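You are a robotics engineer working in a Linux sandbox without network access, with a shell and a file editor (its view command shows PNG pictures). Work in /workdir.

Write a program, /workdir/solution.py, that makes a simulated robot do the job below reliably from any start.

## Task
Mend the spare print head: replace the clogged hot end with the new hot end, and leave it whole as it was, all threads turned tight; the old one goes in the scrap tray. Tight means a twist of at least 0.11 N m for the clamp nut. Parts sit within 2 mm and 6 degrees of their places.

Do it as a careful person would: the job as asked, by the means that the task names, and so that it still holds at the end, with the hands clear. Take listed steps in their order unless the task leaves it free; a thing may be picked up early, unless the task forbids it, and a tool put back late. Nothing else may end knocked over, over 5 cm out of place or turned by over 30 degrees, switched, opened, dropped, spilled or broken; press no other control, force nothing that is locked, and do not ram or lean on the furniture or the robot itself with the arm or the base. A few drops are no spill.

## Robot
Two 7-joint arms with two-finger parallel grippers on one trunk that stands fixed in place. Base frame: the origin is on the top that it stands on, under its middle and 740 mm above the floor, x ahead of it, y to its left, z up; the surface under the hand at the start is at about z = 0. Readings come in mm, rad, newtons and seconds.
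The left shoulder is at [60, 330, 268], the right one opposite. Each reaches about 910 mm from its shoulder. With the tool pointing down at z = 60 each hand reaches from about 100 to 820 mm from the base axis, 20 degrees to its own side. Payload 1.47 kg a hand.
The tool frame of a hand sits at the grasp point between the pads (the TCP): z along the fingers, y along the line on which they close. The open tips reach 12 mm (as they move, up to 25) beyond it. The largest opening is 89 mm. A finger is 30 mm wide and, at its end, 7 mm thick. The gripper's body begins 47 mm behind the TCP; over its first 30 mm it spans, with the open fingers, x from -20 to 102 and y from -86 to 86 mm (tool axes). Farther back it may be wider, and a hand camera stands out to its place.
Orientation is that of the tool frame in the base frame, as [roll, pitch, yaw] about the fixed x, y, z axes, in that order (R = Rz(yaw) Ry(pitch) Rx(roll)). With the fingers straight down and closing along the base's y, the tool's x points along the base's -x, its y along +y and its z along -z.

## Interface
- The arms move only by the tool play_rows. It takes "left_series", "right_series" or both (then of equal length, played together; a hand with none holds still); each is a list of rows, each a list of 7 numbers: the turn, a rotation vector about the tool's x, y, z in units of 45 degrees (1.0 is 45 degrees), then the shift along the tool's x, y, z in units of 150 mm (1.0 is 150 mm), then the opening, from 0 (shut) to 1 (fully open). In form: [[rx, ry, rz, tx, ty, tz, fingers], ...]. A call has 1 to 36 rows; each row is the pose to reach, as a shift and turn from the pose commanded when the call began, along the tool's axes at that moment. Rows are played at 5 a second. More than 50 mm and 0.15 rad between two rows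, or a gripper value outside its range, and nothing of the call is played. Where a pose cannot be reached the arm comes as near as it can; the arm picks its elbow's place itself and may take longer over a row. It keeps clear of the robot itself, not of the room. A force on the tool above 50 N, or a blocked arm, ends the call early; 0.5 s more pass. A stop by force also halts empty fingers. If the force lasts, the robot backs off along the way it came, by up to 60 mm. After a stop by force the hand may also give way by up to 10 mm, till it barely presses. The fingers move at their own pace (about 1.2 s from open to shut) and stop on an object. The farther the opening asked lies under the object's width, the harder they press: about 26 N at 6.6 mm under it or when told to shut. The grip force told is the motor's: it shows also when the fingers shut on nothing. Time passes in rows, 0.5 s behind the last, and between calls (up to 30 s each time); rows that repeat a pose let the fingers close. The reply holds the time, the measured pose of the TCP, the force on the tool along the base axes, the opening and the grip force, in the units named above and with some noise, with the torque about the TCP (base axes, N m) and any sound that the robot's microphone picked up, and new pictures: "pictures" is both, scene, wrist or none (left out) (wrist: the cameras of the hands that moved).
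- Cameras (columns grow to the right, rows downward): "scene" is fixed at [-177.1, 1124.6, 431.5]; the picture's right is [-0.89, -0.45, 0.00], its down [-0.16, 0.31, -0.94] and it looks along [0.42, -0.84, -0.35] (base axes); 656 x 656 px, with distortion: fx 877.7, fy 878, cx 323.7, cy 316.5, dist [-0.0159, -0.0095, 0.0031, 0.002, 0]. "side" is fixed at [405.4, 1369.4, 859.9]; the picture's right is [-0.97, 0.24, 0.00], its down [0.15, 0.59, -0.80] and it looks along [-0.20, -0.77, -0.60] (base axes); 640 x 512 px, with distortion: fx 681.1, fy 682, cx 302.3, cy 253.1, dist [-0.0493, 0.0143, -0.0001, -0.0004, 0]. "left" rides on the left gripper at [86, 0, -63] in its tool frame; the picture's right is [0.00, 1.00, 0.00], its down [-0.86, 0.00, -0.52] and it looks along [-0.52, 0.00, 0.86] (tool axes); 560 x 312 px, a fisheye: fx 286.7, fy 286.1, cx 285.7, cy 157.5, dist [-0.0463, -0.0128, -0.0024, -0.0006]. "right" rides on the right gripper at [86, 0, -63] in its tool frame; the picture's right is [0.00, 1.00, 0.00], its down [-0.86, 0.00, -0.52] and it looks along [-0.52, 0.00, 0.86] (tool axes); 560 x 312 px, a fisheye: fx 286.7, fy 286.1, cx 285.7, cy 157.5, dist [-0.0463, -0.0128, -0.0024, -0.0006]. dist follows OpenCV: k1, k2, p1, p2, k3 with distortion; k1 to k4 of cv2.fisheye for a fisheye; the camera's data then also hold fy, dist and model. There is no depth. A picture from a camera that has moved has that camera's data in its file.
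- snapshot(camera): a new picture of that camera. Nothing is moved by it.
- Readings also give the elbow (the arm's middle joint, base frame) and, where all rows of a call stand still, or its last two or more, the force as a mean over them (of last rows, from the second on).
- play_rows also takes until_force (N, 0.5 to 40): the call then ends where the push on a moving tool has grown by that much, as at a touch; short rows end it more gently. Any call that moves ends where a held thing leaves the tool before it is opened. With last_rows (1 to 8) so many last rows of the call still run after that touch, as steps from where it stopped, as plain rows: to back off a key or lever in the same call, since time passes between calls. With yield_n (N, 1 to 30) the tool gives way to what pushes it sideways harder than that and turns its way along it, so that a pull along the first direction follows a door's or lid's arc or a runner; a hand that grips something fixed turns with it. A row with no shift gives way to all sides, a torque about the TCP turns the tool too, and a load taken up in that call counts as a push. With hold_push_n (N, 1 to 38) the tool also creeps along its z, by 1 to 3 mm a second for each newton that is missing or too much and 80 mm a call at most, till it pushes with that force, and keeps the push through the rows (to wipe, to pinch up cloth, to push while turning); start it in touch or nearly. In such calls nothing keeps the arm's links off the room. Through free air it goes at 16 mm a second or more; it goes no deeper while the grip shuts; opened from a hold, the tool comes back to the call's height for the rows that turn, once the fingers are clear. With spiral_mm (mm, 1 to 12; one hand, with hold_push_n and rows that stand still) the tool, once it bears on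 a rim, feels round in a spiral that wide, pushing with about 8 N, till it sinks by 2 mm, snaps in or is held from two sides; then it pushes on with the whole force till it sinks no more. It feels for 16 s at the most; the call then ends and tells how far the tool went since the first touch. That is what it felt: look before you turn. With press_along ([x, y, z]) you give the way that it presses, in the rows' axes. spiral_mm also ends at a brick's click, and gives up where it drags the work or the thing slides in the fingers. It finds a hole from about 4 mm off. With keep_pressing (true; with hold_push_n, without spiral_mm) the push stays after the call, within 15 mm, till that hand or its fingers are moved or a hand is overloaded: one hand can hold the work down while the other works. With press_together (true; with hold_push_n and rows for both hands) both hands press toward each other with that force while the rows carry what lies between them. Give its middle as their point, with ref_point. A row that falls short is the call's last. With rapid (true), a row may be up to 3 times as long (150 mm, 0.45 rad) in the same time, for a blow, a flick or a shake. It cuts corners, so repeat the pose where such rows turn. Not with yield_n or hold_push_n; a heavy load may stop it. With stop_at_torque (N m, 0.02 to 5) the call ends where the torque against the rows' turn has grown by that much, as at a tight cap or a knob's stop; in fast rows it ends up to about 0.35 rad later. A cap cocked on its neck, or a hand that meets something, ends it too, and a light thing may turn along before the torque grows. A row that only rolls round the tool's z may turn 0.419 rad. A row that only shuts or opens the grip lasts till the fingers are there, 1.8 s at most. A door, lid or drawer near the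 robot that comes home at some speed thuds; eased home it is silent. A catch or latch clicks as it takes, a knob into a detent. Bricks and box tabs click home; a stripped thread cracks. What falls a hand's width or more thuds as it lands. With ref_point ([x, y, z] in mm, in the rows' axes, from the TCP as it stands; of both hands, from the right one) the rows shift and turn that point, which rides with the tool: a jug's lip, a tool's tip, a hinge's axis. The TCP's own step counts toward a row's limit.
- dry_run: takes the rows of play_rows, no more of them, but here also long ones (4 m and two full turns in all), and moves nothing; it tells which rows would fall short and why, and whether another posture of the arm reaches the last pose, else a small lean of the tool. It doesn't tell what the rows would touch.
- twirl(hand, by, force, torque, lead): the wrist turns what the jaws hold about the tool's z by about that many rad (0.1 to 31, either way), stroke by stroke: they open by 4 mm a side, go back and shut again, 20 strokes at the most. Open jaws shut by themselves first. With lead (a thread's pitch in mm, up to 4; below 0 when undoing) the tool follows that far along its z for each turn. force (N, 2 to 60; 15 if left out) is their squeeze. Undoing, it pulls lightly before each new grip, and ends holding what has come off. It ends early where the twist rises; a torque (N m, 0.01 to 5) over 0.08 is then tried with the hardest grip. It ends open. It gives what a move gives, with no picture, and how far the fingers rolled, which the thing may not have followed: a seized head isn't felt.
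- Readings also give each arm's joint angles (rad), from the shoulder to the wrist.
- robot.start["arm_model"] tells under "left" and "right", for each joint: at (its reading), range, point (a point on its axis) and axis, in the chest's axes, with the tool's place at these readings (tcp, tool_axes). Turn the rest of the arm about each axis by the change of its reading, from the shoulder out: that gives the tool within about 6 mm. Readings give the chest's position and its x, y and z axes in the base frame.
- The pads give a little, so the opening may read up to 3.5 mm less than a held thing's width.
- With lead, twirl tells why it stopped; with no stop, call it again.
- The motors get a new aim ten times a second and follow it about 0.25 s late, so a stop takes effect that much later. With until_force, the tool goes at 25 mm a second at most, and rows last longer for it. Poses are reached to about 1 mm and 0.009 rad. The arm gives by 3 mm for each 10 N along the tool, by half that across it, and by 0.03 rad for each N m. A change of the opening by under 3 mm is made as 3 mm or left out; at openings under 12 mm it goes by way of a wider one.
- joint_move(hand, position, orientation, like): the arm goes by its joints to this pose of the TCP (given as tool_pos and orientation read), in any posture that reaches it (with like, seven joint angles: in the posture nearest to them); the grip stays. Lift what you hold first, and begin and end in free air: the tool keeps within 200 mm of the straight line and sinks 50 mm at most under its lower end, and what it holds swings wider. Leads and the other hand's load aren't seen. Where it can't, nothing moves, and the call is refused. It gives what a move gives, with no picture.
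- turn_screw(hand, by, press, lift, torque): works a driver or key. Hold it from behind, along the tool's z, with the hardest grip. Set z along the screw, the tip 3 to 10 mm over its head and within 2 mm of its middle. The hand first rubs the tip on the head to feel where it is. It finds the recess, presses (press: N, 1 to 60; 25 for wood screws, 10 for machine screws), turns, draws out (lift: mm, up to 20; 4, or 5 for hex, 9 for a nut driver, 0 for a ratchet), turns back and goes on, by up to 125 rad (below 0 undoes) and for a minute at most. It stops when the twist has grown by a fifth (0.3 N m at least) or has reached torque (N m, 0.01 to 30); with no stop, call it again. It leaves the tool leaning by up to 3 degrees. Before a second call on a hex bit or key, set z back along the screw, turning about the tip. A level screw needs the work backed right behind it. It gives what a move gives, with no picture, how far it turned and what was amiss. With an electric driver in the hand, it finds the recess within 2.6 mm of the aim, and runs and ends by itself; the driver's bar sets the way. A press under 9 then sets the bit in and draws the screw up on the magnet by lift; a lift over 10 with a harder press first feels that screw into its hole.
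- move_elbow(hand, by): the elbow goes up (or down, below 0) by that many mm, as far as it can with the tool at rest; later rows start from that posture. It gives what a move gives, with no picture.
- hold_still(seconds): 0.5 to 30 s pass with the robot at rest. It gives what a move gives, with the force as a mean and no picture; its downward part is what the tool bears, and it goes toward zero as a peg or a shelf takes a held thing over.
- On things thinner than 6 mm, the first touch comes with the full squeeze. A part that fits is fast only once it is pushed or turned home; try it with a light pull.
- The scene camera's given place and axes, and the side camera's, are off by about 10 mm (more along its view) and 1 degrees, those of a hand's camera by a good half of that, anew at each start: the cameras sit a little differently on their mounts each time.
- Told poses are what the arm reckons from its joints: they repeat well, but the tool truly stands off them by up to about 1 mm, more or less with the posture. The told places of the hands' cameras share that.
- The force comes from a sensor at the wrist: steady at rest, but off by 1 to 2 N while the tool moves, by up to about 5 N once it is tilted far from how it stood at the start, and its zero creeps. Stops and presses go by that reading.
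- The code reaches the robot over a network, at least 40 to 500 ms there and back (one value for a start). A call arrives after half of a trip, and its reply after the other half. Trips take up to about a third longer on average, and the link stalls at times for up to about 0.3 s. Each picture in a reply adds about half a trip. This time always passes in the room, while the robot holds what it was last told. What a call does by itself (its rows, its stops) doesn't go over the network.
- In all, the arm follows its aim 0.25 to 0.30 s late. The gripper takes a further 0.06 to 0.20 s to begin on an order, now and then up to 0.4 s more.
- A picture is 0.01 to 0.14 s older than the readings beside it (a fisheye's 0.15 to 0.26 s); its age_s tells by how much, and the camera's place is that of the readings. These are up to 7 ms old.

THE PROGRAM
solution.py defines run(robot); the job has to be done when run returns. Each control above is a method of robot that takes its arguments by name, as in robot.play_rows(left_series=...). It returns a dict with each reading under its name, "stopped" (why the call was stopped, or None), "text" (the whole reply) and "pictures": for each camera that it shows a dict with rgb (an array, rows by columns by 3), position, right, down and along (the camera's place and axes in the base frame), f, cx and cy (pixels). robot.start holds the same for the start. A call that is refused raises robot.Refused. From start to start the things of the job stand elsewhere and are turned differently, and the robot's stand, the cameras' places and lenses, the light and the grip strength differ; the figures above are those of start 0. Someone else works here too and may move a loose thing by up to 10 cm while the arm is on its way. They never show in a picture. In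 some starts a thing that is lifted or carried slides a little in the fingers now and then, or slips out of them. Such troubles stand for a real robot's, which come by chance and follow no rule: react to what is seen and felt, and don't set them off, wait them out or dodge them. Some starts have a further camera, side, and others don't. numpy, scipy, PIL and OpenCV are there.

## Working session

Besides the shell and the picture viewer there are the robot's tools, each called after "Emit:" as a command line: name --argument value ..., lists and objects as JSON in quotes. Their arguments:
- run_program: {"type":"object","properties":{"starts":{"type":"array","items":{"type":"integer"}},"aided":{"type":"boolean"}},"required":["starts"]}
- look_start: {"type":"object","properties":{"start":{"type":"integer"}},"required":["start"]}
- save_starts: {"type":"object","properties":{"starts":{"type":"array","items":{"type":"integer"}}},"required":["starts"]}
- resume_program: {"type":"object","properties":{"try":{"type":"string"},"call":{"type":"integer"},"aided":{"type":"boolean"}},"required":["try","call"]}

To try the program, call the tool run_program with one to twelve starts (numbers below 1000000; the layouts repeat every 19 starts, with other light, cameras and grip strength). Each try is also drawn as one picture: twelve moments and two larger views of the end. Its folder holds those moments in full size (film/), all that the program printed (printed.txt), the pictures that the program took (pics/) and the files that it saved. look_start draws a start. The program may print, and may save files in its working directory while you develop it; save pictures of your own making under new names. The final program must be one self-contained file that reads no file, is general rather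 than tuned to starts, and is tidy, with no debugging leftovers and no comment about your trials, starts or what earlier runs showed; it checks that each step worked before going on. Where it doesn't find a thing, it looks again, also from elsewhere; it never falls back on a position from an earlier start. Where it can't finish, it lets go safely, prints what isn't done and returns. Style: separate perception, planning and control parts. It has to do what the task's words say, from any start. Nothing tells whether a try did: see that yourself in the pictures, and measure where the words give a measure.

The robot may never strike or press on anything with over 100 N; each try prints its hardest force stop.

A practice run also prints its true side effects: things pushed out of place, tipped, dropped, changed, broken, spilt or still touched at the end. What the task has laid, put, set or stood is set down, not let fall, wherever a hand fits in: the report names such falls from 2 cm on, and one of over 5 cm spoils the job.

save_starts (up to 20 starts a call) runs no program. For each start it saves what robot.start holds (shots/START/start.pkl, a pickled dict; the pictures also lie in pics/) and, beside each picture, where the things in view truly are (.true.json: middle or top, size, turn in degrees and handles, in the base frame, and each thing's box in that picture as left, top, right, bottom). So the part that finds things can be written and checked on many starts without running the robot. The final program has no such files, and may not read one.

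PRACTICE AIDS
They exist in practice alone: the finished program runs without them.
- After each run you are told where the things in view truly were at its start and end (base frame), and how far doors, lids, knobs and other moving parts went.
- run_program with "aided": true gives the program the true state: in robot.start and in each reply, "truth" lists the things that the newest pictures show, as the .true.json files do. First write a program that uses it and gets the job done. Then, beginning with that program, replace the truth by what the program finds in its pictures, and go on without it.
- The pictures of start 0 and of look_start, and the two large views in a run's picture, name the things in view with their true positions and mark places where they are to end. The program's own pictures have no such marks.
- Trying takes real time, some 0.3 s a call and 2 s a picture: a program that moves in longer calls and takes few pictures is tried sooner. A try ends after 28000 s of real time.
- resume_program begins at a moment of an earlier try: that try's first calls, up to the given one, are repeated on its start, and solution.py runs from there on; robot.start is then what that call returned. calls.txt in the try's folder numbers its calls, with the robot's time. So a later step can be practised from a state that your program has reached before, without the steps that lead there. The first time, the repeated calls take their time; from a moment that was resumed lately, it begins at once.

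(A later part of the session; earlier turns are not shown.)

```bash
cd /workdir; cat src/c1_scene.py
```

```text
def raised(T, by):
    return shift(z=by) @ T


def lowest(tools, hand):
    """The height of a hand's lowest point at these tool poses."""
    return (tools[..., 2, :3] @ hand[:, :3].T + tools[..., 2, 3:] - hand[:, 3]).min(-1)


def above(T, hand=np.zeros((1, 4))):
    """The pose over T at which the hand and its load are clear of all that is low."""
    return raised(T, max(0.0, Scene.HOVER - T[2, 3], Scene.LOW + 10 - lowest(T, hand)))


class Hold:
    """A way to hold a part: the fingers close along the y axis of line, and their tips reach depth beyond it."""

    def __init__(self, model, line, width, opening, depth):
        self.model, self.line, self.width, self.opening, self.depth = model, line, width, opening, depth
        self.hand = hand_spheres(width)
        self.tipped = pose(R=rot(1, compass(36)) @ line[:3, :3].T)      # the part on the bench, tipped about the line
        self.tipped[:, 2, 3] = -(self.tipped[:, 2, :3] @ model.corners.T).min(1)

    def handy(self, tools):
        """Which tool poses lean no more than an arm can manage, and keep the fingers off the bench."""
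        return (tilt_of(tools) < 0.8) & (abs(tools[:, 2, 1]) < 0.5) & (lowest(tools, self.hand) > 1.5)

    def stances(self, grip):
        """Costs and poses for setting the part down in a grip. The more upright, the better: let go, it settles."""
        tools = self.tipped @ grip
        costs = 20 * np.arccos(np.clip(self.tipped[:, 2, 2], -1, 1)) + 3 * tilt_of(tools) ** 2
        return sorted(itertools.compress(zip(costs, self.tipped), self.handy(tools)), key=lambda stance: stance[0])

    def grips(self):
        """The grips in which the part can be set down again: the costs of that, and the tool poses in its frame."""
        costs, grips, tip = [], [], tip_reach(self.width)
        for pitch, yaw, aside in itertools.product(compass(36), compass(2), range(-9, 10, 3)):
            grip = self.line @ turn(pitch, 1) @ turn(yaw) @ shift(aside, 0, self.depth - tip)
            pad = apply(grip, [(x, self.width / 2, tip - z) for x in (-15, -7, 0, 7, 15) for z in (0, 7, 14)])
            stances = self.stances(grip)
            if stances and all(solid.depth(pad).max() < 0.5 for solid in self.model.solids):
                costs.append(stances[0][0] + abs(aside) / 3)
                grips.append(grip)
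        return np.array(costs), np.array(grips)

    def ways(self, part):
        """Ways to take the part as it lies: the cost, a spin of the part that makes no odds, and the grip."""
        kind, ways = part.kind, []
        if self is part.holds[0] and (part.seated or part.upright):
            if kind is HOT_ENDS and not part.seated:
                ways += [(10 * abs(a), turn(a, 0) @ shift(z=8 * abs(a)), part.grip) for a in (0, 0.12, -0.12, 0.22, -0.22)]
            else:
                ways += [(0, spin, part.grip) for spin in (kind.spins[::2] if kind is NUTS else [shift()])]
        for spin in [] if part.seated else kind.spins[:12]:
            costs, grips = self.grips
            tools = part.at @ spin @ grips
            costs = 30 + costs + 3 * tilt_of(tools) ** 2 + 10 * abs(tools[:, 2, 1])
            ways += [(costs[k], spin, grips[k]) for k in np.flatnonzero(self.handy(tools))]
        return sorted((way for way in ways if not part.missed_twice(part.at @ way[1] @ way[2])), key=lambda way: way[0])


NUT_HOLDS = Hold(NUT, shift(z=17.6), 21, 31, 3.5), Hold(NUT, shift(z=3), 10, 24, 3)
SHROUD_HOLDS = Hold(SHROUD, shift(-10, 0, 16), 44, 58, 10), Hold(SHROUD, flat(-2, 0, 24, np.pi / 2), 66, 80, 10)
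HOT_END_HOLDS = Hold(HOT_END, shift(), 22, 34, 3.5), Hold(HOT_END, turn(np.pi / 2), 67, 80, 6.5)


class Scene:
    """The bench and the things on it, and the choice of poses and places among them."""
    LOW = 85.0          # nothing on the bench but the leaflets is taller than this
    TALL = 275.0        # and they are no taller than this
    HOVER = 140.0
    STEEP = np.arctan2(0.517, 0.856)       # the lean of the tool that makes its camera look straight down

    def __init__(self, robot_spheres, shoulders):
        self.bench, self.shoulders = BenchMap(robot_spheres), shoulders
        self.outline, self.leaflets, self.doubtful = self.bench.outline(), None, []
        self.head, self.tray = Thing('print head', HEADS), Thing('scrap tray', TRAYS)
        self.nut = Part('clamp nut', NUTS, NUT_SEAT, shift(z=38.5), NUT_HOLDS)
        self.shroud = Part('fan shroud', SHROUDS, SHROUD_SEAT, shift(-14, 0, 37), SHROUD_HOLDS)
        self.old = Part('clogged hot end', HOT_ENDS, HOT_END_SEAT, shift(z=19.5), HOT_END_HOLDS, burnt=True)
        self.new = Part('new hot end', HOT_ENDS, HOT_END_SEAT, shift(z=19.5), HOT_END_HOLDS, seated=False)
        self.parts = [self.nut, self.shroud, self.old, self.new]
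        self.random = np.random.default_rng(0)

    def place_head(self, at):
        self.head.at = at
        for part in self.parts:
            if part.seated:
                part.at = at @ part.seat

    def find_tall_things(self):
        """Find the leaflets. Away from the head, whatever else hides a wide patch of the bench is taken to be as tall."""
        self.leaflets = self.bench.leaflets()
        known = [bounds(leaflet, LEAFLET.corners) for leaflet in self.leaflets] + [BRACKET, (self.head.at, np.full(3, 280))]
        known += [(pose(shoulder), np.full(3, 70)) for shoulder in self.shoulders]
        self.doubtful = [(pose(middle), np.array([radius + 20, radius + 20, self.TALL]))
                         for middle, radius in self.bench.blind_patches(known)]

    def head_model(self, but=None):
        """The head with the parts that are on it now."""
        return joined((CARRIAGE, shift()), *[(p.model, p.seat) for p in self.parts if p.seated and p is not but])

    def head_kind(self):
        paints = HEADS.paints if self.nut.seated else SHROUDS.paints if self.shroud.seated else {'black': 1.0}
        return Kind(self.head_model(), paints, HEADS.blot)

    def standing(self, but=None):
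        """The loose things whose places on the bench are known."""
        loose = [part for part in self.parts if not part.seated and part.held is None]
        return [thing for thing in [self.tray, *loose] if thing is not but and thing.at is not None]

    def lies_in_tray(self, part):
        return beside(self.tray.box(), part.middle) == 0 and part.middle[2] < 20

    def props(self, part):
        """The boxes of the things that a part may have fallen onto."""
        return [bounds(self.head.at, [(-36, -75, 0), (34, 75, 81)])] + [thing.box() for thing in self.standing(part)]

    def doubt_for(self, part):
        """Gives a penalty for poses of a loose part: sunk in the bench, hanging in the air, or where its twin lies."""
        props, twins = self.props(part), [other.middle for other in self.standing(part) if other.kind is part.kind]

        def doubt(at):
            corners = apply(at, part.model.corners)
            ground = max([0] + [frame[2, 3] + half[2] for frame, half in props if beside((frame, half), corners).min() == 0])
            error = max(corners[:, 2].min() - ground, -corners[:, 2].min())
            return 0.015 * np.clip(error - 3, 0, 10) + any(norm(corners.mean(0) - twin) < 18 for twin in twins)
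        return doubt

    def filter_for(self, thing):
        """Tells which points of a picture could be this thing: on the bench, and not part of something else."""
        def allowed(points, picture):
            free = (beyond(self.outline, points) < 0) & (norm(points[:, :2], axis=1) > 50)
            for leaflet in self.leaflets:
                free &= ~LEAFLET.hides(apply(inv(leaflet), picture.eye[:3, 3]), apply(inv(leaflet), points))
            boxes = [other.box() for other in self.standing(thing)
                     if other.kind.paint == thing.kind.paint or thing.upright and other is not self.tray]
            if not thing.upright:
                # It has tumbled onto bench that was bare before, or onto or close by a thing of the job.
                free &= np.any([self.bench.room(points) > 0] + [beside(box, points) < 40 for box in self.props(thing)], axis=0)
            elif thing is not self.head and self.head.at is not None:
                boxes += self.head_boxes()
            for box in boxes + self.doubtful:
                free &= beside(box, points) > 4
            return free
        return allowed

    def candidates(self, thing, pictures, around=None):
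        """Where the thing may be, the likeliest first: what matches well, in several pictures, and near a point."""
        matches = [match for picture in pictures for match in thing.kind.candidates(picture, self.filter_for(thing))]
        matches, places = ranked(matches), []
        while matches and matches[0][0] > (0.3 if thing.upright else 0.2):
            best = matches[0][1]
            near = [norm(apply(at - best, thing.kind.centre)) < 30 for _, at in matches]
            scores = [score for (score, _), close in zip(matches, near) if close]
            distance = 0 if around is None else norm(best[:2, 3] - around[:2])
            places.append((scores[0] + 0.1 * sum(scores[1:3]) - max(0, distance - 200) / 800, best))
            matches = [match for match, close in zip(matches, near) if not close]
        return [at for _, at in ranked(places)]

    def head_boxes(self):
        """The pieces of the head as it is now, its two studs, the rail under it and the rail's foot plate."""
        pieces = [solid.corners for solid in CARRIAGE.solids]
        pieces += [apply(part.seat, solid.corners) for part in self.parts if part.seated for solid in part.model.solids]
        pieces += np.array([[(20, -17, 0), (26, 17, 68)], [(-10, -55, 0), (10, 55, 24)], [(-20, -75, 0), (20, 75, 3)]]).tolist()
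        return [bounds(self.head.at, [*corners, (*corners[0][:2], 0)]) for corners in pieces]

    def tray_walls(self):
        return [bounds(self.tray.at, [(x * s, y * s, 0), (65 * s, 50 * s, 25)]) for x, y in ((62, -50), (-65, 47)) for s in (1, -1)]

    def obstacles(self, spheres, near=None):
        """For travel, everything low counts as a raised floor. For work near things, the others count one by one."""
        if self.leaflets is None:
            return Obstacles(self.TALL, self.outline, [], spheres)
        boxes = [(leaflet @ LEAN @ shift(33, 0, 153), np.array([37, 214, 157])) for leaflet in self.leaflets]
        boxes += [(leaflet @ shift(140, 0, 80), np.array([57, 214, 80])) for leaflet in self.leaflets]
        boxes += self.doubtful
        if near is None:
            return Obstacles(self.LOW, self.outline, boxes, spheres)
        boxes += [thing.box() for thing in self.standing(self.tray) if thing not in near]
        boxes += [] if self.tray.at is None or self.tray in near else self.tray_walls()
        return Obstacles(-50, self.outline, boxes + ([] if self.head in near else self.head_boxes()), spheres)

    def entries(self, planner, poses, hand, spheres, near):
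        """The postures, with their costs, from which an arm can work through these poses."""
        poses, free = waypoints(poses), self.obstacles(spheres)
        gap = (self.obstacles(spheres, near) if len(poses) > 1 else free).clearance(poses, hand).min()
        if gap < -2 or free.clearance(poses[0], hand) < 5:
            return np.zeros((0, 7)), np.zeros(0)
        q, cost = planner.entries(poses, hand, free)
        return q, cost + max(0, 20 - gap) / 5 + max(0, 3 - gap)

    def plan(self, planner, q, hand, spheres, options, near):
        """The cheapest option that an arm can work through from posture q, and the waypoints to its first pose."""
        goals, costs, owners, best = [], [], [], np.inf
        for index in np.argsort([cost for cost, _ in options], kind='stable'):
            cost, poses = options[index]
            if cost > best or len(goals) >= 40:
                break
            postures, strains = self.entries(planner, poses, hand, spheres, near)
            if len(postures):
                goals.append(postures)
                costs.append(cost + strains)
                owners += [index] * len(postures)
                best = min(best, (costs[-1] + norm((postures - q) * planner.EFFORT, axis=1)).min())
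        if not goals:
            raise OutOfReach('no clear posture for the arm')
        way, goal = planner.route(q, np.vstack(goals), np.concatenate(costs), hand, self.obstacles(spheres))
        return owners[goal], way

    def least_cost(self, planner, hand, spheres, options, near):
        """The cost of the first option, from the cheapest on, that an arm could work through."""
        for cost, poses in sorted(options, key=lambda option: option[0]):
            _, strains = self.entries(planner, poses, hand, spheres, near)
            if len(strains):
                return cost + strains.min()
        return np.inf

    # Each of the following gives options: a cost, and the tool poses to work through.

    def views(self, point, distance, leans=(0, 0.25, 0.5)):
        """Poses from which the camera has a point in the middle of its picture."""
        return [(lean, [flat(*point, yaw) @ DOWN @ turn(lean, 1) @ turn(-self.STEEP, 1) @ shift(z=-distance)
                        @ turn(self.STEEP, 1) @ shift(-86, 0, 63)]) for lean in leans for yaw in compass(12)]

    def rests(self, shoulder):
        """Poses for an idle hand, high up and far from the work."""
        work = np.array([thing.at[:2, 3] for thing in [self.head, *self.standing()]])
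        places = shoulder[:2] + [(r * np.cos(a), r * np.sin(a)) for r in (300, 420) for a in compass(12)]
        return [(max(0, 650 - norm(work - place, axis=1).min()) / 40, [flat(*place, 420, yaw) @ DOWN])
                for place in places for yaw in compass(4)]

    def descents(self, part, ways):
        """Ways to come down on a part and take it."""
        return [(cost, [above(T, part.hold.hand), T]) for cost, spin, grip in ways for T in [part.at @ spin @ grip]]

    def rollings(self, part, roll):
        """Ways to roll a hot end back in its fork: over it, gripping it at a lean, and leaning the other way."""
        options = []
        for span, share in itertools.product((0.44, 0.2), (0.5, 0, 1)):
            by = np.clip(roll, -span, span)
            start, end = (part.at @ turn(by * k, 0) @ shift(z=1.5) @ part.grip for k in (share, share - 1))
            if abs(by) * max(share, 1 - share) < 0.23:
                options.append((10 * abs(roll - by) + abs(share - 0.5), [above(start), start, end]))
        return options

    def strokes(self, tighten):
        """Ways to turn the nut: over it, at the start of a stroke, and at its end."""
        nut = self.head.at @ NUT_SEAT
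        return [((2.6 - span) * 2, [above(start), start, start @ turn(span if tighten else -span)])
                for span in (2.6, 2.0, 1.5, 1.0, 0.6) for start in [nut @ turn(yaw) @ self.nut.grip for yaw in compass(18)]]

    def room(self, part, points):
        """How far points are from all that is neither bare bench nor this part."""
        boxes = [thing.box() for thing in self.standing(part)] + self.head_boxes()
        return np.min([self.bench.room(points)] + [beside(box, points) for box in boxes], axis=0)

    def crowding(self, points):
        """The cost of working at points close to an arm's base."""
        return sum(np.maximum(0, 240 - norm(points[:, :2] - shoulder[:2], axis=1)) / 25 for shoulder in self.shoulders)

    def sweeps(self, part):
        """Ways to push a part into the open with the shut fingers: over the start, behind the part, and at the end."""
        hand, corners, options = hand_spheres(0), apply(part.at, part.model.corners), []
        boxes = [thing.box() for thing in self.standing(part)] + self.head_boxes()
        leans = [(0, shift())] + [(lean, turn(a) @ turn(lean, 1) @ turn(-a)) for lean in (0.35, 0.7) for a in compass(8)]
        for way in rot(2, compass(12))[..., 0]:
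            goal = part.middle[None] + 70 * way
            path = np.vstack([corners + k * way for k in range(10, 71, 15)])
            room = self.room(part, goal)[0]
            if room < 8 or min(beside(box, path).min() for box in boxes) == 0:
                continue
            behind = part.middle + way * (((corners - part.middle) @ way).min() - 19)
            for (lean, leaning), yaw in itertools.product(leans, compass(8)):
                start = pose(behind) @ leaning @ turn(yaw) @ DOWN @ shift(z=-tip_reach(0))
                start = raised(start, 5 - lowest(start, hand))
                cost = self.crowding(goal)[0] + max(0, 60 - room) / 15 + 2 * lean + self.random.uniform(0, 3)
                options.append((cost, [above(start, hand), start, pose(80 * way) @ start]))
        return options

    def parking(self, part, shunned):
        """Costs and poses of free places near the head for a part to stand."""
        points = self.bench.cells[::5, ::5].reshape(-1, 3)
        room = np.min([self.room(part, points)] + [norm(points[:, :2] - point, axis=1) for point in shunned], axis=0)
        spare = room - (32 if part is self.nut else 50)
        cost = norm(points - self.head.at[:3, 3], axis=1) / 70 + self.crowding(points)
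        cost += np.where(spare < 0, np.inf, np.maximum(0, 25 - spare) / 15)
        if part is not self.new:
            cost += np.maximum(0, 130 - norm(points - self.new.at[:3, 3], axis=1)) / 25
        places = []
        while len(places) < 30 and np.isfinite(cost.min()):
            places.append((cost.min(), points[cost.argmin()]))
            cost[norm(points - places[-1][1], axis=1) < 35] = np.inf
        stances = [(cost, shift(*-apply(at, part.kind.centre)[:2]) @ at) for cost, at in part.hold.stances(inv(part.held))[:3]]
        return [(a + b + part.makeshift * self.random.uniform(0, 3), flat(*point, yaw) @ stance)
                for a, point in places for b, stance in stances for yaw in compass(8)]

    def in_tray(self):
        """Costs and poses of places for the old hot end on the tray's floor."""
        return [(abs(x) / 20 + abs(np.sin(yaw)), self.tray.at @ flat(x, 0, 4 + HOT_ENDS.height, yaw))
                for x in (0, -15, 15) for yaw in compass(12)]

    def lookouts(self, around, radius):
        """Points that cover the bench within a radius of a place, the nearest first."""
        points, chosen = self.bench.top(), [around]
        points = points[norm(points - around, axis=1) < radius]
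        points = points[np.argsort(norm(points - around, axis=1))]
        while True:
            points = points[norm(points - chosen[-1], axis=1) > 170]
            if not len(points):
                return chosen
            chosen.append(points[0])
```

```bash
cd /workdir; cat src/e_job.py
```

```text
class Job:
    """The steps of the job. One arm does the work; the other keeps out of its way."""
    PITCH = 0.8 / (2 * np.pi)       # of the nut's thread, in mm per rad
    TIGHT = 0.11

    def __init__(self, robot):
        self.robot = robot
        self.arms = [Arm(robot, 'left'), Arm(robot, 'right')]
        self.scene = Scene(np.vstack([MAST] + [arm.spheres() for arm in self.arms]),
                           [arm.kin.shoulder for arm in self.arms])

    def steps(self):
        scene = self.scene
        return [
            ('find the print head, the new hot end and the scrap tray', self.get_ready),
            ('take off the clamp nut', lambda: self.shift_part(scene.nut, self.park)),
            ('take off the fan shroud', lambda: self.shift_part(scene.shroud, self.park)),
            ('put the clogged hot end in the scrap tray', lambda: self.shift_part(scene.old, self.scrap)),
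            ('put in the new hot end', lambda: self.shift_part(scene.new, self.fit_hot_end)),
            ('put on the fan shroud', lambda: self.shift_part(scene.shroud, self.fit_shroud)),
            ('put on the clamp nut and tighten it', lambda: self.shift_part(scene.nut, self.fit_nut)),
        ]

    @property
    def other(self):
        return self.arms[self.arm is self.arms[0]]

    # ---- Getting about ------------------------------------------------------

    def rise(self):
        """Go straight up until the hand is clear of the low things."""
        clear = above(self.arm.aim, self.arm.hand)
        for _ in range(4):
            if clear[2, 3] < self.arm.aim[2, 3] + 1 or 'blocked' not in self.arm.line(clear):
                break

    def travel(self, options, near=()):
        """Go to the first pose of the best option, and give that option's index."""
        arm, reason = self.arm, None
        for _ in range(6):
            self.rise()
            index, way = self.scene.plan(arm.planner, arm.q, arm.hand, self.other.spheres(), options, near)
            reason = arm.follow(way)
            if not reason:
                return index
            options = [(cost + 3 * (k == index), poses) for k, (cost, poses) in enumerate(options)]
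        raise OutOfReach(f'the arm did not get there: {reason}')

    def can_travel(self, options):
        try:
            self.travel(options)
        except OutOfReach:
            return False
        return True

    def picture(self):
        picture = self.arm.picture()
        if self.arm.load is None:
            self.scene.bench.add(picture)
        return picture

    # ---- Finding things -----------------------------------------------------

    def get_ready(self):
        scene = self.scene
        self.survey()
        scene.head.at = next(iter(scene.candidates(scene.head, scene.bench.pictures)), None)
        if scene.head.at is None:
            self.search(scene.head)
        scene.place_head(scene.head.at)
        for thing in (scene.tray, scene.new):
            thing.at = next(iter(scene.candidates(thing, scene.bench.pictures, scene.head.middle)), None)
        self.arm = max(self.arms, key=self.unfitness)
        self.change_hands()
        scene.find_tall_things()
        for thing in (scene.new, scene.tray):
            if not self.confirm(thing, scene.candidates(thing, scene.bench.pictures, scene.head.middle)[:5]):
                self.search(thing)
        scene.bench.count_as_bare(scene.new.box())

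    def change_hands(self):
        """Set down what is held, go out of the way and let the other arm take over."""
        scene = self.scene
        if self.arm.load:
            self.park(self.arm.load)
        self.can_travel(scene.rests(self.arm.kin.shoulder))
        self.arm, scene.head.kind = self.other, scene.head_kind()
        for thing in (scene.head, scene.tray):
            if not self.arm.camera.calibrated and thing.at is not None:
                with contextlib.suppress(Trouble):
                    self.calibrate(thing)
        if not self.arm.camera.calibrated:
            raise Trouble(f'the {self.arm.side} hand gets no good view of the work')
        scene.place_head(scene.head.at)

    def survey(self):
        """Look over the bench from high up, going further out only as far as it is seen to reach."""
        scene = self.scene
        for arm in self.arms:
            scene.bench.add(Picture(arm.camera, self.robot.start['pictures'][arm.side]['rgb'], arm.tool, arm.width))
            if arm.tool[2, 3] < 330:
                arm.line(raised(arm.aim, 330 - arm.tool[2, 3]))
        for self.arm in self.arms[::-1]:
            side = np.sign(self.arm.kin.shoulder[1])
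            for y, xs in ((110, (340, 230)), (130, (170, 230)), (330, (400, 300, 230)), (560, (330, 230, 130))):
                scene.outline = scene.bench.outline()
                if any(self.can_travel(scene.views((x, side * y, 0), 470, [Scene.STEEP])) for x in xs):
                    self.picture()
        scene.outline, scene.leaflets = scene.bench.outline(), scene.bench.leaflets()

    def effort(self, arm, part, options, near):
        """What it would cost an arm to work through one of these options with its fingers open for a part."""
        idle = self.arms[arm is self.arms[0]]
        base = np.vstack([idle.planner.body(idle.q, idle.hand)[0], [*idle.kin.shoulder, 140]])
        return self.scene.least_cost(arm.planner, hand_spheres(part.hold.opening), base, options, [near])

    def unfitness(self, arm):
        """How ill an arm is placed for the job."""
        scene = self.scene

        def taking(part, near):
            return self.effort(arm, part, scene.descents(part, part.hold.ways(part)[:5]), near)

        total = self.effort(arm, scene.nut, scene.strokes(False), scene.head)
        total += taking(scene.shroud, scene.head) + taking(scene.old, scene.head)
        if scene.new.at is not None:
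            total += min(6, taking(scene.new, scene.new))
        if scene.tray.at is not None:
            options = [(cost, [above(at @ scene.old.grip), at @ scene.old.grip]) for cost, at in scene.in_tray()]
            total += min(15, self.effort(arm, scene.old, options, scene.tray))
        return total + abs(norm(scene.head.at[:2, 3] - arm.kin.shoulder[:2]) - 400) / 200

    def could_take(self, arm, part):
        """Tells whether an arm has a way to grip a loose part."""
        return any(np.isfinite(self.effort(arm, part, self.scene.descents(part, part.hold.ways(part)), part))
                   for part.hold in part.holds)

    def look_round(self, thing, distances):
        """Pictures of a thing from these distances, each from as new a side as the arm can manage."""
        visited = []

        def sameness(T):
            gaps = [abs(wrap(yaw_of(T) - yaw_of(seen))) + abs(T[2, 3] - seen[2, 3]) / 150 for seen in visited]
            return 1.5 - min(gaps + [1.5])

        for k, distance in enumerate(distances):
            point = thing.middle + 35 * np.array([np.cos(2.6 * k), np.sin(2.6 * k), 0])
            if any(self.can_travel([(cost + 5 * sameness(poses[0]), poses) for cost, poses in self.scene.views(point, d)])
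                   for d in (distance, 300)):
                visited.append(self.arm.tool)
                yield self.picture()

    def calibrate(self, thing):
        """Look at a thing from all sides, to learn both its pose and how the camera sits on the hand."""
        scene, camera, believed = self.scene, self.arm.camera, thing.at
        sightings = (thing.spot(picture, scene.filter_for(thing)) for picture in self.look_round(thing, 4 * (260, 185, 185)))
        sightings = list(itertools.islice(filter(None, sightings), 6))
        if len(sightings) < 4:
            thing.at = believed
            raise Trouble(f'the {thing.name} is not seen well')
        for _ in range(3):
            thing.at = fuse(sightings, thing.at, (10, 10, 1e-3, 1e-5, 1e-5, 0.2), calibrate=camera)
            sightings = [Sighting(thing.model, s.picture, thing.at, (2, 2, 2, 0.01, 0.01, 0.03)) for s in sightings]
        camera.calibrated = True

    def glance(self, thing):
        """Tells whether a close look shows a thing standing about where it is believed to be."""
        return (any(self.can_travel(self.scene.views(thing.middle, distance)) for distance in (230, 320))
                and thing.spot(self.picture(), self.scene.filter_for(thing)))

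    def study(self, part):
        """Tells whether looks from three sides show a part, any way up, about where it is believed to be."""
        scene, pictures = self.scene, list(self.look_round(part, (200, 185, 185)))
        screens = [(scene.head_model(), scene.head.at)]
        return len(pictures) > 1 and part.study(pictures, scene.head.at, screens, scene.doubt_for(part))

    def confirm(self, thing, places):
        """Take a closer look at the places where a thing may be. Tells whether it is found."""
        for thing.at in places:
            if self.glance(thing) if thing.upright else self.study(thing):
                return True
        return False

    def search(self, thing):
        """Look for a thing round where it was last, then farther off. A part may have tumbled."""
        scene, tried = self.scene, []
        last, radius = (self.arm.tool[:2, 3], np.inf) if thing.at is None else (thing.at[:2, 3], 550)
        if thing in scene.parts:
            thing.upright = thing.seated = False
        for point in scene.lookouts(last, radius):
            if any(self.can_travel(scene.views((*point, 0), distance, (0.25, 0.5))) for distance in (340, 450)):
                places = [at for at in scene.candidates(thing, [self.picture()], last)
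                          if sum(norm((at - other)[:2, 3]) < 25 for other in tried) < 2][:3]
                tried += places
                if self.confirm(thing, places):
                    return
        thing.at = None
        raise Trouble(f'the {thing.name} is not to be found')

    def sight_head(self, picture, but=None):
        """The head's pose as the arm reckons it in its present posture."""
        scene, part = self.scene, self.arm.load
        screens = [(part.model, picture.tool @ part.held)] if part else []
        sighting = Sighting(scene.head_model(but), picture, scene.head.at, (2, 2, 1, 0.003, 0.003, 0.02), screens=screens)
        if sighting.support < 0.3:
            raise Trouble('the print head does not look as it should')
        return fuse([sighting], scene.head.at, (0.7, 0.7, 0.4, 0.001, 0.001, 0.004))

    def sits_well(self, picture):
        """Measure how the part sits in the hand. Tells whether that is about as it was gripped."""
        part = self.arm.load
        return abs(self.arm.width - part.hold.width) < 2.5 and part.measure_held(picture)

    def sight_load(self):
        """Take a picture, making sure in it that the part sits well in the hand."""
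        picture = self.picture()
        if not self.sits_well(picture):
            raise Askew(f'the {self.arm.load.name} does not sit in the hand as it should')
        return picture

    # ---- Taking and setting down --------------------------------------------

    def shift_part(self, part, deliver):
        """Take a part and deliver it; if it slips out or ends up amiss, find it and begin again."""
        scene, setbacks = self.scene, 0
        for _ in range(24):
            try:
                if part.held is None:
                    self.unscrew() if part is scene.nut and part.seated else self.pick(part)
                if part.makeshift:
                    self.park(part)
                elif deliver(part):
                    return
            except Slipped:
                self.arm.release()
                self.search(part)
            except Askew:
                part.makeshift = True
            except Cramped:
                self.arm.fingers(part.hold.opening)
            except OutOfReach:
                if part is scene.old and part.held is None and scene.lies_in_tray(part):
                    return
                setbacks += 1
                if setbacks > 8:
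                    raise
                if part not in scene.standing() or self.could_take(self.other, part) or not self.sweep(part):
                    self.change_hands()
        raise Trouble(f'the {part.name} does not get to its place')

    def reach_for(self, part):
        """Go over a part with the fingers open for it. Gives the part's spin and the grip in which to take it."""
        scene = self.scene
        ways = {hold: ways for hold in part.holds for ways in [hold.ways(part)] if ways}
        self.rise()
        for part.hold in sorted(ways, key=lambda hold: ways[hold][0][0]):
            self.arm.fingers(part.hold.opening)
            with contextlib.suppress(OutOfReach):
                options = scene.descents(part, ways[part.hold])
                return ways[part.hold][self.travel(options, [scene.head if part.seated else part])][1:]
        raise OutOfReach(f'the {part.name} lies where it cannot be gripped')

    def pick(self, part):
        arm = self.arm
        for attempt in range(8):
            spin, grip = self.reach_for(part)
            if self.home_in(part, spin @ grip) and self.shut_on(part):
                arm.take(part, inv(grip), makeshift=grip is not part.grip)
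                if 'force' in arm.line(raised(arm.aim, 20), step=3, until_force=15):
                    raise Slipped(f'the {part.name} does not come along')
                return self.rise()
            if not part.seated:
                part.misses.append(part.at @ spin @ grip)
                if attempt % 3 == 2 or not part.upright:
                    self.search(part)
        raise OutOfReach(f'the {part.name} could not be gripped')

    def sweep(self, part):
        """Push a loose part out of a tight corner with the shut fingers. Tells whether the arm found a way to try that."""
        arm, options = self.arm, self.scene.sweeps(part)
        self.rise()
        arm.fingers(0)
        try:
            _, start, end = options[self.travel(options, [part])][1]
        except OutOfReach:
            return False
        if not arm.line(start, until_force=4):
            arm.line(end, until_force=5)
        self.search(part)
        return True

    def home_in(self, part, grip):
        """Bring the open fingers down round a part, looking twice on the way. Tells whether they got there."""
        arm = self.arm
        for height in (35, 12):
            expected = part.at
            if part.seated:
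                part.at = self.sight_head(self.picture()) @ part.seat
            elif part.upright and not part.spot(self.picture(), self.scene.filter_for(part)):
                self.search(part)
                return False
            moved = untwist(inv(expected) @ part.at)
            if norm(moved[:3]) + 60 * norm(moved[3:]) > 12 or arm.line(raised(part.at @ grip, height), until_force=8):
                return False
        return not arm.line(part.at @ grip, step=1.5, until_force=5)

    def shut_on(self, part):
        self.arm.fingers(0)
        if abs(self.arm.width - part.hold.width) < 3.5:
            return True
        self.arm.fingers(part.hold.opening)
        return False

    def lower(self, goal, height, below):
        """Feel the way down from a height over a pose. Gives the height left at the touch."""
        arm = self.arm
        if not arm.line(raised(goal, height), until_force=6):
            arm.line(raised(goal, -below), step=0.6, until_force=3.5)
        return arm.tool[2, 3] - goal[2, 3]

    def carry_over(self, part, places, near=()):
        """Carry a part over the best of these places (cost, pose), and give that place."""
        hand = self.arm.hand
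        options = [(cost, [above(T, hand), T]) for cost, place in places for T in [part.carrier(place)]]
        return places[self.travel(options, near)][1]

    def set_down(self, part, place, slack=6):
        """Set the part down on its place and let go, unless something is in the way. Tells whether it did."""
        if self.lower(part.carrier(place), 9, 4) > slack:
            return False
        self.arm.release()
        part.at, part.upright = place, True
        self.arm.line(raised(self.arm.aim, 45), step=8)
        return True

    def park(self, part):
        scene, shunned = self.scene, []
        for _ in range(6):
            place = self.carry_over(part, scene.parking(part, shunned))
            part.makeshift = part.makeshift or not self.sits_well(self.picture())
            if self.set_down(part, place, 45 if part.makeshift else 6 + 10 * len(shunned)):
                if part.makeshift or not part.spot(self.picture(), scene.filter_for(part)):
                    self.search(part)
                return True
            shunned.append(place[:2, 3])
        raise Trouble(f'there is no free place for the {part.name}')

    def scrap(self, part):
        scene, tray = self.scene, self.scene.tray
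        for _ in range(6):
            expected = tray.at
            place = self.carry_over(part, scene.in_tray(), [tray])
            picture = self.sight_load()
            if not tray.spot(picture, scene.filter_for(tray), [(part.model, picture.tool @ part.held)]):
                self.search(tray)
            elif norm(tray.at - expected) < 15 and self.set_down(part, tray.at @ inv(expected) @ place):
                self.picture()
                return True
        raise Trouble(f'the {part.name} does not get into the tray')

    # ---- Putting the head together ------------------------------------------

    def insert(self, part, seat, proud=0.0):
        """Lower the held part onto a seat in the head, feeling for the way in if it catches. Gives the head's pose."""
        goal = part.carrier(self.scene.head.at @ seat)
        for aside in (0, 0, 0.8, -0.8, 0, 1.5, -1.5):
            self.arm.line(raised(goal, 28), step=10)
            head = self.sight_head(self.sight_load())
            goal = raised(part.carrier(head @ shift(y=aside) @ seat), proud)
            height = self.lower(goal, 12, 2.5)
            if height < 2.8 or self.slide_in(head[:3, 0]) > min(4, height - 2.5):
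                return head
        raise Trouble(f'the {part.name} does not go into its place')

    def slide_in(self, along):
        """Slide the part to and fro on the rim that it rests on until it sinks. Gives how far it sank."""
        arm = self.arm
        start, level = arm.aim, arm.tool[2, 3]
        for way in (-1.5, 1.5, -3, 3):
            arm.rub(pose(way * along) @ start)
            if arm.tool[2, 3] < level - 1:
                arm.rub(arm.tool)
                break
        return level - arm.tool[2, 3]

    def inspect(self, part):
        """From just above, see how far a part lies off its seat. Gives that, or None, and the picture."""
        self.arm.line(raised(self.arm.aim, 30), step=8)
        picture = self.picture()
        head = self.sight_head(picture)
        part.at = head @ part.seat
        return part.misfit(picture, head, [(self.scene.head_model(part), head)]), picture

    def seat(self, part):
        """Carry a part to the head, put it in its seat and let go."""
        self.carry_over(part, [(0, self.scene.head.at @ part.seat)], [self.scene.head])
        self.sight_load()
        self.insert(part, part.seat)
        self.arm.release()
        part.seated = True

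    def fit_hot_end(self, part):
        self.seat(part)
        for _ in range(12):
            misfit, picture = self.inspect(part)
            if misfit is None or norm(misfit[:3]) > 3:
                return False
            roll = heater_roll(picture, part.at)
            if abs(roll) < 0.05:
                return True
            options = self.scene.rollings(part, roll)
            _, start, end = options[self.travel(options, [self.scene.head])][1]
            if self.home_in(part, inv(part.at) @ start) and self.shut_on(part):
                self.arm.line(self.arm.aim @ inv(start) @ end, angle_step=0.04)
                self.arm.fingers(part.hold.opening)
        print(f'The heater block of the {part.name} may not be square.')
        return True

    def fit_shroud(self, part):
        self.seat(part)
        misfit, _ = self.inspect(part)
        return misfit is not None and norm(misfit[:3]) < 2 and norm(misfit[3:]) < 0.06

    # ---- The clamp nut ------------------------------------------------------

    def reach_over_nut(self, tighten):
        """Go over the nut's stud. Gives the grip at which strokes begin, in the nut's frame, and their angle."""
        options = self.scene.strokes(tighten)
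        _, start, end = options[self.travel(options, [self.scene.head])][1]
        return inv(self.scene.head.at @ NUT_SEAT) @ start, untwist(inv(start) @ end)[5]

    def regrip_nut(self, start):
        """Let go of the nut, roll back to where strokes begin and grip it again. Gives the force with open fingers."""
        self.arm.fingers(self.scene.nut.hold.opening)
        self.arm.roll(start)
        force = self.arm.read('wrist_force')
        if not self.shut_on(self.scene.nut):
            raise Slipped('the clamp nut is not between the fingers')
        return force

    def turn_nut(self, target, **options):
        """Turn the gripped nut until the tool is at a pose. Tells whether the twist ended that early."""
        early = self.arm.line(target, **options)
        if 'blocked' in early:
            raise Cramped(early)
        return 'torque' in early

    def unscrew(self):
        """Turn the nut off, stroke by stroke, with a light pull that lifts it once it is free."""
        arm, nut = self.arm, self.scene.nut
        arm.fingers(nut.hold.opening)
        grip, angle = self.reach_over_nut(tighten=False)
        if not any(self.home_in(nut, grip) or self.rise() for _ in range(3)):
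            raise Trouble('the fingers do not get round the clamp nut')
        start = nut.at @ grip
        for _ in range(int(80 / abs(angle))):
            unloaded = self.regrip_nut(start)
            self.turn_nut(raised(start, 3.2) @ turn(angle))
            pull = (unloaded - arm.read('wrist_force'))[2]
            if pull < 2 and not arm.line(raised(arm.aim, 12), step=1, until_force=7):
                arm.take(nut, inv(nut.grip) @ shift(z=3))
                return self.rise()
        raise Trouble('the clamp nut does not come off')

    def stroke(self, start, angle, torque, speed=0.14):
        """Turn the nut on by one stroke. Tells whether the twist rose to this torque."""
        self.regrip_nut(start)
        return self.turn_nut(raised(start, -0.2 - self.PITCH * angle) @ turn(angle), angle_step=speed, stop_at_torque=torque)

    def tighten(self, start, angle):
        """Run the nut down and draw it up as far as the fingers can. Tells whether it was felt to be tight."""
        for _ in range(int(60 / angle)):
            if self.stroke(start, angle, 0.07):
                break
        felt = 0
        for _ in range(8):
            felt += self.stroke(start, min(angle, 1.0), 1.2 * self.TIGHT, 0.03)
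            # A stop springs back a little, so firm strokes follow, in which the fingers slip like a clutch.
            for _ in range(int(np.ceil(7 / angle))):
                self.stroke(start, angle, 4 * self.TIGHT)
            if felt == 3:
                break
        return felt > 0

    def fit_nut(self, nut):
        arm = self.arm
        grip, angle = self.reach_over_nut(tighten=True)
        self.sight_load()
        stud = self.insert(nut, NUT_SEAT @ grip @ inv(nut.grip), proud=5) @ NUT_SEAT
        arm.line(stud @ turn(-angle) @ inv(stud) @ raised(arm.aim, -1), angle_step=0.1, stop_at_torque=0.1)
        arm.release()
        nut.seated = True
        tight = self.tighten(stud @ grip, angle)
        arm.fingers(nut.hold.opening)
        misfit, _ = self.inspect(nut)
        down = misfit is not None and misfit[2] < 2
        if down and not tight:
            raise Trouble('the clamp nut cannot be felt to be tight')
        return down

    # ---- Ending -------------------------------------------------------------

    def withdraw(self):
        """Set down what is still held, at a free place or else right below, and take the hand up and clear."""
        arm = self.arm
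        with contextlib.suppress(Trouble, self.robot.Refused):
            if arm.load:
                self.park(arm.load)
        with contextlib.suppress(Trouble, self.robot.Refused):
            if arm.load:
                arm.line(raised(arm.aim, 20 - arm.aim[2, 3]), until_force=4)
        with contextlib.suppress(Trouble, self.robot.Refused):
            arm.load = None
            if arm.opening == 0:
                arm.fingers(arm.width + 10)
            self.rise()
            if self.scene.head.at is not None:
                self.travel(self.scene.views(self.scene.head.at[:3, 3], 330))


def run(robot):
    job = Job(robot)
    steps = job.steps()
    try:
        while steps:
            steps[0][1]()
            steps.pop(0)
    except (Trouble, robot.Refused) as reason:
        print(f'Stopped: {reason}. Not done: ' + '; '.join(name for name, _ in steps) + '.')
    job.withdraw()
```

```bash
cd /workdir; cat src/b3_map.py src/b5_things.py
```

```text
class BenchMap:
    """What a set of pictures shows of the bench top, on a grid."""
    CELL = 4.0
    CORNER = np.array([-500.0, -950.0])

    def __init__(self, robot_spheres):
        rows, columns = np.indices((350, 475))
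        self.cells = np.dstack([self.CORNER[0] + self.CELL * rows, self.CORNER[1] + self.CELL * columns, 0 * rows])
        self.bare = np.zeros(rows.shape, bool)
        self.pictures = []      # the first ones, in which things are sought
        ring = np.array([(np.cos(a), np.sin(a)) for a in compass(8)])
        self.robot = (robot_spheres[:, None, :2] + robot_spheres[:, None, 3:] * ring).reshape(-1, 2)

    def add(self, picture):
        self.pictures = [*self.pictures, picture][:20]
        near = norm(self.cells[..., :2] - picture.eye[:2, 3], axis=-1) < 1.5 * picture.eye[2, 3]
        self.bare |= near & (picture.sample(picture.bench, self.cells) > 0.9)

    def count_as_bare(self, box):
        self.bare |= beside(box, self.cells) < 15

    def room(self, points):
        """How far points are from the nearest cell that is not seen bare."""
        i, j = np.clip((points[:, :2] - self.CORNER) / self.CELL, 0, np.subtract(self.bare.shape, 1)).astype(int).T
        return ndimage.distance_transform_edt(self.bare)[i, j] * self.CELL

    def top(self):
        """Points of the bench top, without stray patches."""
        labels, _ = ndimage.label(ndimage.binary_opening(self.bare, iterations=3))
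        area = np.bincount(labels.ravel())
        area[0] = 0
        return self.cells[area[labels] * self.CELL ** 2 > 12000][:, :2]

    def extent(self):
        """Which cells belong to the bench, bare or not."""
        corners = ((self.top() - self.CORNER) / self.CELL).astype(np.int32)[:, ::-1].copy()
        return cv2.fillConvexPoly(np.zeros(self.bare.shape, np.uint8), cv2.convexHull(corners), 1) > 0

    def outline(self):
        """Half planes round the bench and the robot as it stood: a room has no wall in there."""
        return ConvexHull(np.vstack([self.robot, self.top()])).equations

    def blind_patches(self, known):
        """The middles and radii of wide patches of the bench that are neither seen bare nor near a known box."""
        unseen = self.extent() & ~self.bare
        for box in known:
            unseen &= beside(box, self.cells) > 20
        depth, patches = ndimage.distance_transform_edt(unseen) * self.CELL, []
        while depth.max() > 40:
            patches.append((self.cells.reshape(-1, 3)[depth.argmax()], depth.max()))
            depth[norm(self.cells - patches[-1][0], axis=-1) < 1.2 * depth.max()] = 0
        return patches

    def leaflets(self):
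        """The poses of the standing leaflets: paper inside their foot and sides, and the bench seen past them."""
        heights = np.arange(0, 211, 30)
        clear, paper = np.zeros((2, len(heights)) + self.bare.shape, np.float32)
        for picture, (k, height) in itertools.product(self.pictures, enumerate(heights)):
            bench, metal = np.moveaxis(picture.sample(np.dstack([picture.bench, picture.paints['metal']]),
                                                      self.cells + (0, 0, height)), -1, 0)
            clear[k], paper[k] = np.maximum(clear[k], bench), paper[k] + metal
        clear, solid = (ndimage.gaussian_filter(layer, (0, 1, 1)) for layer in (clear, (1 - clear) * (paper > 0)))
        depths, levels = heights * np.tan(np.radians(30)), np.arange(len(heights))
        foot, extent = np.linspace(-195, 195, 14), self.extent()[None]

        def score(places):
            def at(layer, level, depth, along):
                c, s = np.cos(places[:, 2:]), np.sin(places[:, 2:])
                i = (places[:, :1] + c * depth - s * along - self.CORNER[0]) / self.CELL
                j = (places[:, 1:2] + s * depth + c * along - self.CORNER[1]) / self.CELL
                return layer[level, np.clip(i + 0.5, 0, layer.shape[1] - 1).astype(int),
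                             np.clip(j + 0.5, 0, layer.shape[2] - 1).astype(int)]

            front = (at(clear, 0, -11, foot) * at(solid, 0, 7, foot)).mean(1)
            sides = [(at(clear, levels, depths + 4, 222 * s) * at(solid, levels, depths + 4, 202 * s)).mean(1) for s in (1, -1)]
            gaps = sum(at(clear, k, depth, foot).mean(1) for k, depth in ((0, 20), (0, 90), (0, 170), (3, 60), (6, 112)))
            return np.sqrt(front * (sides[0] + sides[1])) * at(extent, 0, 45, foot).any(1) - 0.6 * gaps

        starts = self.cells[(solid[0] > 0.1) & (ndimage.maximum_filter(clear[0], 25) > 0.5)][::3, :2]
        places = np.vstack([np.c_[starts, np.full(len(starts), yaw)] for yaw in np.arange(120) * np.pi / 60])
        scores, found = np.concatenate([score(part) for part in np.array_split(places, 60)]), []
        steps = np.array(list(itertools.product(np.arange(-10, 11, 2), np.arange(-10, 11, 2), np.arange(-4, 5) * 0.008)))
        for _ in range(25):
            if not len(places) or scores.max() < 0.2:
                break
            best = places[scores.argmax()]
            weights = np.exp(40 * score(best + steps))
            x, y, yaw = best + weights @ steps / weights.sum()
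            leaflet = self.traced(flat(x, y, 0, yaw), max(0.6, 1.12 - scores.max()))
            if leaflet is None:
                others = (norm(places[:, :2] - best[:2], axis=1) > 35) | (abs(wrap(places[:, 2] - best[2])) > 0.2)
            else:
                found.append(leaflet)
                middles = places[:, :2] + 95 * np.c_[np.cos(places[:, 2]), np.sin(places[:, 2])]
                others = (abs(apply(inv(leaflet), np.c_[middles, 0 * scores])[:, :2] - (95, 0)) > (190, 330)).any(1)
            places, scores = places[others], scores[others]
        return found

    def traced(self, guess, support):
        """A leaflet's pose from the outline of its face, if two pictures give it this much support."""
        sightings = [Sighting(LEAFLET_FACE, picture, guess, (8, 8, 8, 0.02, 0.02, 0.02), (10, 8, 6, 4, 3, 2))
                     for picture in self.pictures]
        sightings = sorted((s for s in sightings if s.count > 40), key=lambda s: -s.support)
        if sum(s.support for s in sightings[:2]) < 2 * support:
            return None
        return fuse([s for s in sightings if s.support > 0.6], guess, (8, 8, 1e-3, 1e-5, 1e-5, 0.03))


class Thing:
    """A thing of the job, and where it is believed to be."""

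    def __init__(self, name, kind):
        self.name, self.kind = name, kind
        self.at = None
        self.upright = True         # whether it stands on the bench as it should

    def box(self):
        return bounds(self.at, self.model.corners)

    @property
    def model(self):
        return self.kind.model

    @property
    def middle(self):
        return apply(self.at, self.kind.centre)

    def spot(self, picture, allowed, screens=()):
        """Look for the upright thing in a close picture, at its place or near it. Gives the sighting, or None."""
        kind, sure = self.kind, picture.camera.calibrated
        matches = [kind.refined(picture, kind.likeness(picture, shift(z=z) @ self.at, 35)[1])
                   for z in ((0,) if sure else (-14, 0, 14))]
        if likeliest(matches)[0] < 0.65:
            matches += kind.candidates(picture, lambda points, picture: allowed(points, picture) & (
                norm(points[:, :2] - self.middle[:2], axis=1) < 140))
        spread, reaches = (((4, 4, 0.5, 0.3 if kind is HOT_ENDS else 0.005, 0.005, 0.1), (6, 4, 3, 2, 1.5)) if sure else
                           ((8, 8, 10, 0.02, 0.02, 0.1), (12, 10, 8, 6, 4, 3, 2, 1.5)))
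        guesses = [at for score, at in ranked(matches) if score > 0.5]
        if guesses and norm((guesses[0] - self.at)[:3, 3]) < 15:
            guesses.append(self.at)
        best = clearest(Sighting(self.model, picture, at, spread, reaches, screens) for at in guesses)
        if best is None or best.support < 0.33:
            return None
        yaw = yaw_of(self.at) + wrap((yaw_of(best.pose) - yaw_of(self.at)) * kind.symmetry) / kind.symmetry
        self.at = flat(*best.pose[:2, 3], kind.height, yaw)
        return best


class Part(Thing):
    """A part of the print head: its seat there, the grip in which it is taken out and put in, and its holds."""

    def __init__(self, name, kind, seat, grip, holds, seated=True, burnt=False):
        super().__init__(name, kind)
        self.seat, self.grip, self.seated, self.burnt = seat, grip @ DOWN, seated, burnt
        self.holds, self.hold = holds, holds[0]
        self.held = None            # its pose in the tool frame while a hand holds it
        self.makeshift = False      # whether it is held in some other grip
        self.misses = []            # tool poses at which the fingers did not get it
        self.body = HEAT_SINK if kind is HOT_ENDS else kind.model       # what looks the same however it is rolled

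    def study(self, pictures, head, screens, doubt):
        """Work out from several close pictures how the part lies, whichever way up. Tells whether it is there."""
        kind, seat = self.kind, head @ self.seat

        def fitted(at):
            for spread, reaches in (((3, 3, 3, 0.15, 0.15, 0.15), (6, 4, 3, 2)), ((0.5, 0.5, 0.5, 0.03, 0.03, 0.03), (2, 1.5))):
                sightings = [Sighting(self.body, picture, at, spread, reaches, screens) for picture in pictures]
                at = fuse(sightings, at, spread)
            return np.mean([s.support + kind.likeness(s.picture, at)[0] for s in sightings]) / 2 - doubt(at), at

        guesses = kind.any_way_up(pictures, self.at, doubt)
        if norm(self.middle - apply(seat, kind.centre)) < 70:
            guesses += [seat, shift(z=5) @ seat]
        score, at = likeliest(map(fitted, guesses))
        if score < 0.45 or kind is HOT_ENDS and looks_burnt(pictures, at) != self.burnt:
            return False
        standing = flat(*at[:2, 3], kind.height, yaw_of(at))
        off_bench, off_seat = kind.nearest(standing, at), kind.nearest(seat, at)
        self.upright = abs(off_bench[2]) < 3 and norm(off_bench[3:]) < 0.22
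        self.seated = norm(off_seat[:2]) < 2 and abs(off_seat[2]) < 8 and norm(off_seat[3:]) < (0.06 if kind is SHROUDS else 0.22)
        self.at = seat if self.seated else standing if self.upright else at
        return True

    def spheres(self):
        """The held part as spheres in the tool frame."""
        corners = self.model.corners[ConvexHull(self.model.corners).vertices]
        corners = corners[np.unique((corners / 8).round(), axis=0, return_index=True)[1]]
        return np.c_[apply(self.held, corners), np.full(len(corners), 3)]

    def missed_twice(self, tool):
        gaps = [tool - miss for miss in self.misses]
        return sum(norm(gap[:3, 3]) < 12 and norm(gap[:3, :3]) < 0.4 for gap in gaps) > 1

    def carrier(self, place):
        """The tool pose that has the held part at a place."""
        return place @ inv(self.held)

    def measure_held(self, picture):
        """Where the part sits between the fingers, which it may have slid down in. Tells whether the picture bears that out."""
        gripped = picture.tool @ inv(self.grip)
        spread = (0.1, 0.3, 3, 0.005, 0.003, 0.01) if self.kind is HOT_ENDS else (0.3, 0.3, 3, 0.005, 0.02, 0.01)
        best = clearest(Sighting(self.body, picture, gripped @ shift(z=z), spread, (6, 4, 3, 2, 1.5)) for z in (0, 4, -4, -8, -12))
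        if best.support < 0.45:
            best = clearest([best] + [Sighting(self.body, picture, picture.tool @ shift(x, 0, z + 18) @ turn(pitch, 1) @ shift(z=-18)
                                               @ inv(self.grip), (2, 1, 3, 0.02, 0.1, 0.05), (8, 5, 3, 2, 1.5))
                                      for x, z, pitch in itertools.product((0, -5, 5), (0, 6), (0, -0.25, 0.25))])
        if best.support > 0.38:
            self.held = inv(picture.tool) @ best.pose
        return best.support > 0.38

    def misfit(self, picture, head, screens):
        """How far the part lies off its seat, as a shift and a turn; None if it isn't seen there."""
        seat = head @ self.seat
        spread = {NUTS: (0.2, 0.2, 3, 0.02, 0.02, 0.001), HOT_ENDS: (0.3, 0.5, 3, 0.001, 0.02, 0.01),
                  SHROUDS: (1, 1, 3, 0.05, 0.05, 0.05)}[self.kind]
        best = clearest(Sighting(self.body, picture, seat @ shift(z=z), spread, screens=screens) for z in (0, 3, 6))
        return untwist(inv(seat) @ best.pose) if best.support > 0.4 else None


def looks_burnt(pictures, at):
    """Tells whether the heater block of a hot end is much darker and browner than its heat sink."""
    def tarnish(model):
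        colours = np.vstack([picture.colours(model, at, 'metal') for picture in pictures])
        red, green, blue = np.log(np.median(colours, axis=0) + 8) if len(colours) else np.full(3, np.nan)
        return red - blue - (red + green + blue) / 3

    return bool(tarnish(HEATER) - tarnish(HEAT_SINK) > 0.52)


def heater_roll(picture, at):
    """How far the heater block of a hot end is turned about its axis; it looks the same after half a turn."""
    def fit(roll):
        return Sighting(HEATER, picture, at @ turn(roll, 0), (1, 0.3, 0.5, 0.1, 0.003, 0.003), (3, 2, 1.5), [(HEAT_SINK, at)])

    def roll_of(sighting):
        return wrap(2 * untwist(inv(at) @ sighting.pose)[3]) / 2

    best = max(map(fit, np.arange(-9, 9) * np.pi / 18), key=lambda s: s.support - 0.06 * abs(roll_of(s)))
    return roll_of(fit(roll_of(fit(roll_of(best)))))
```

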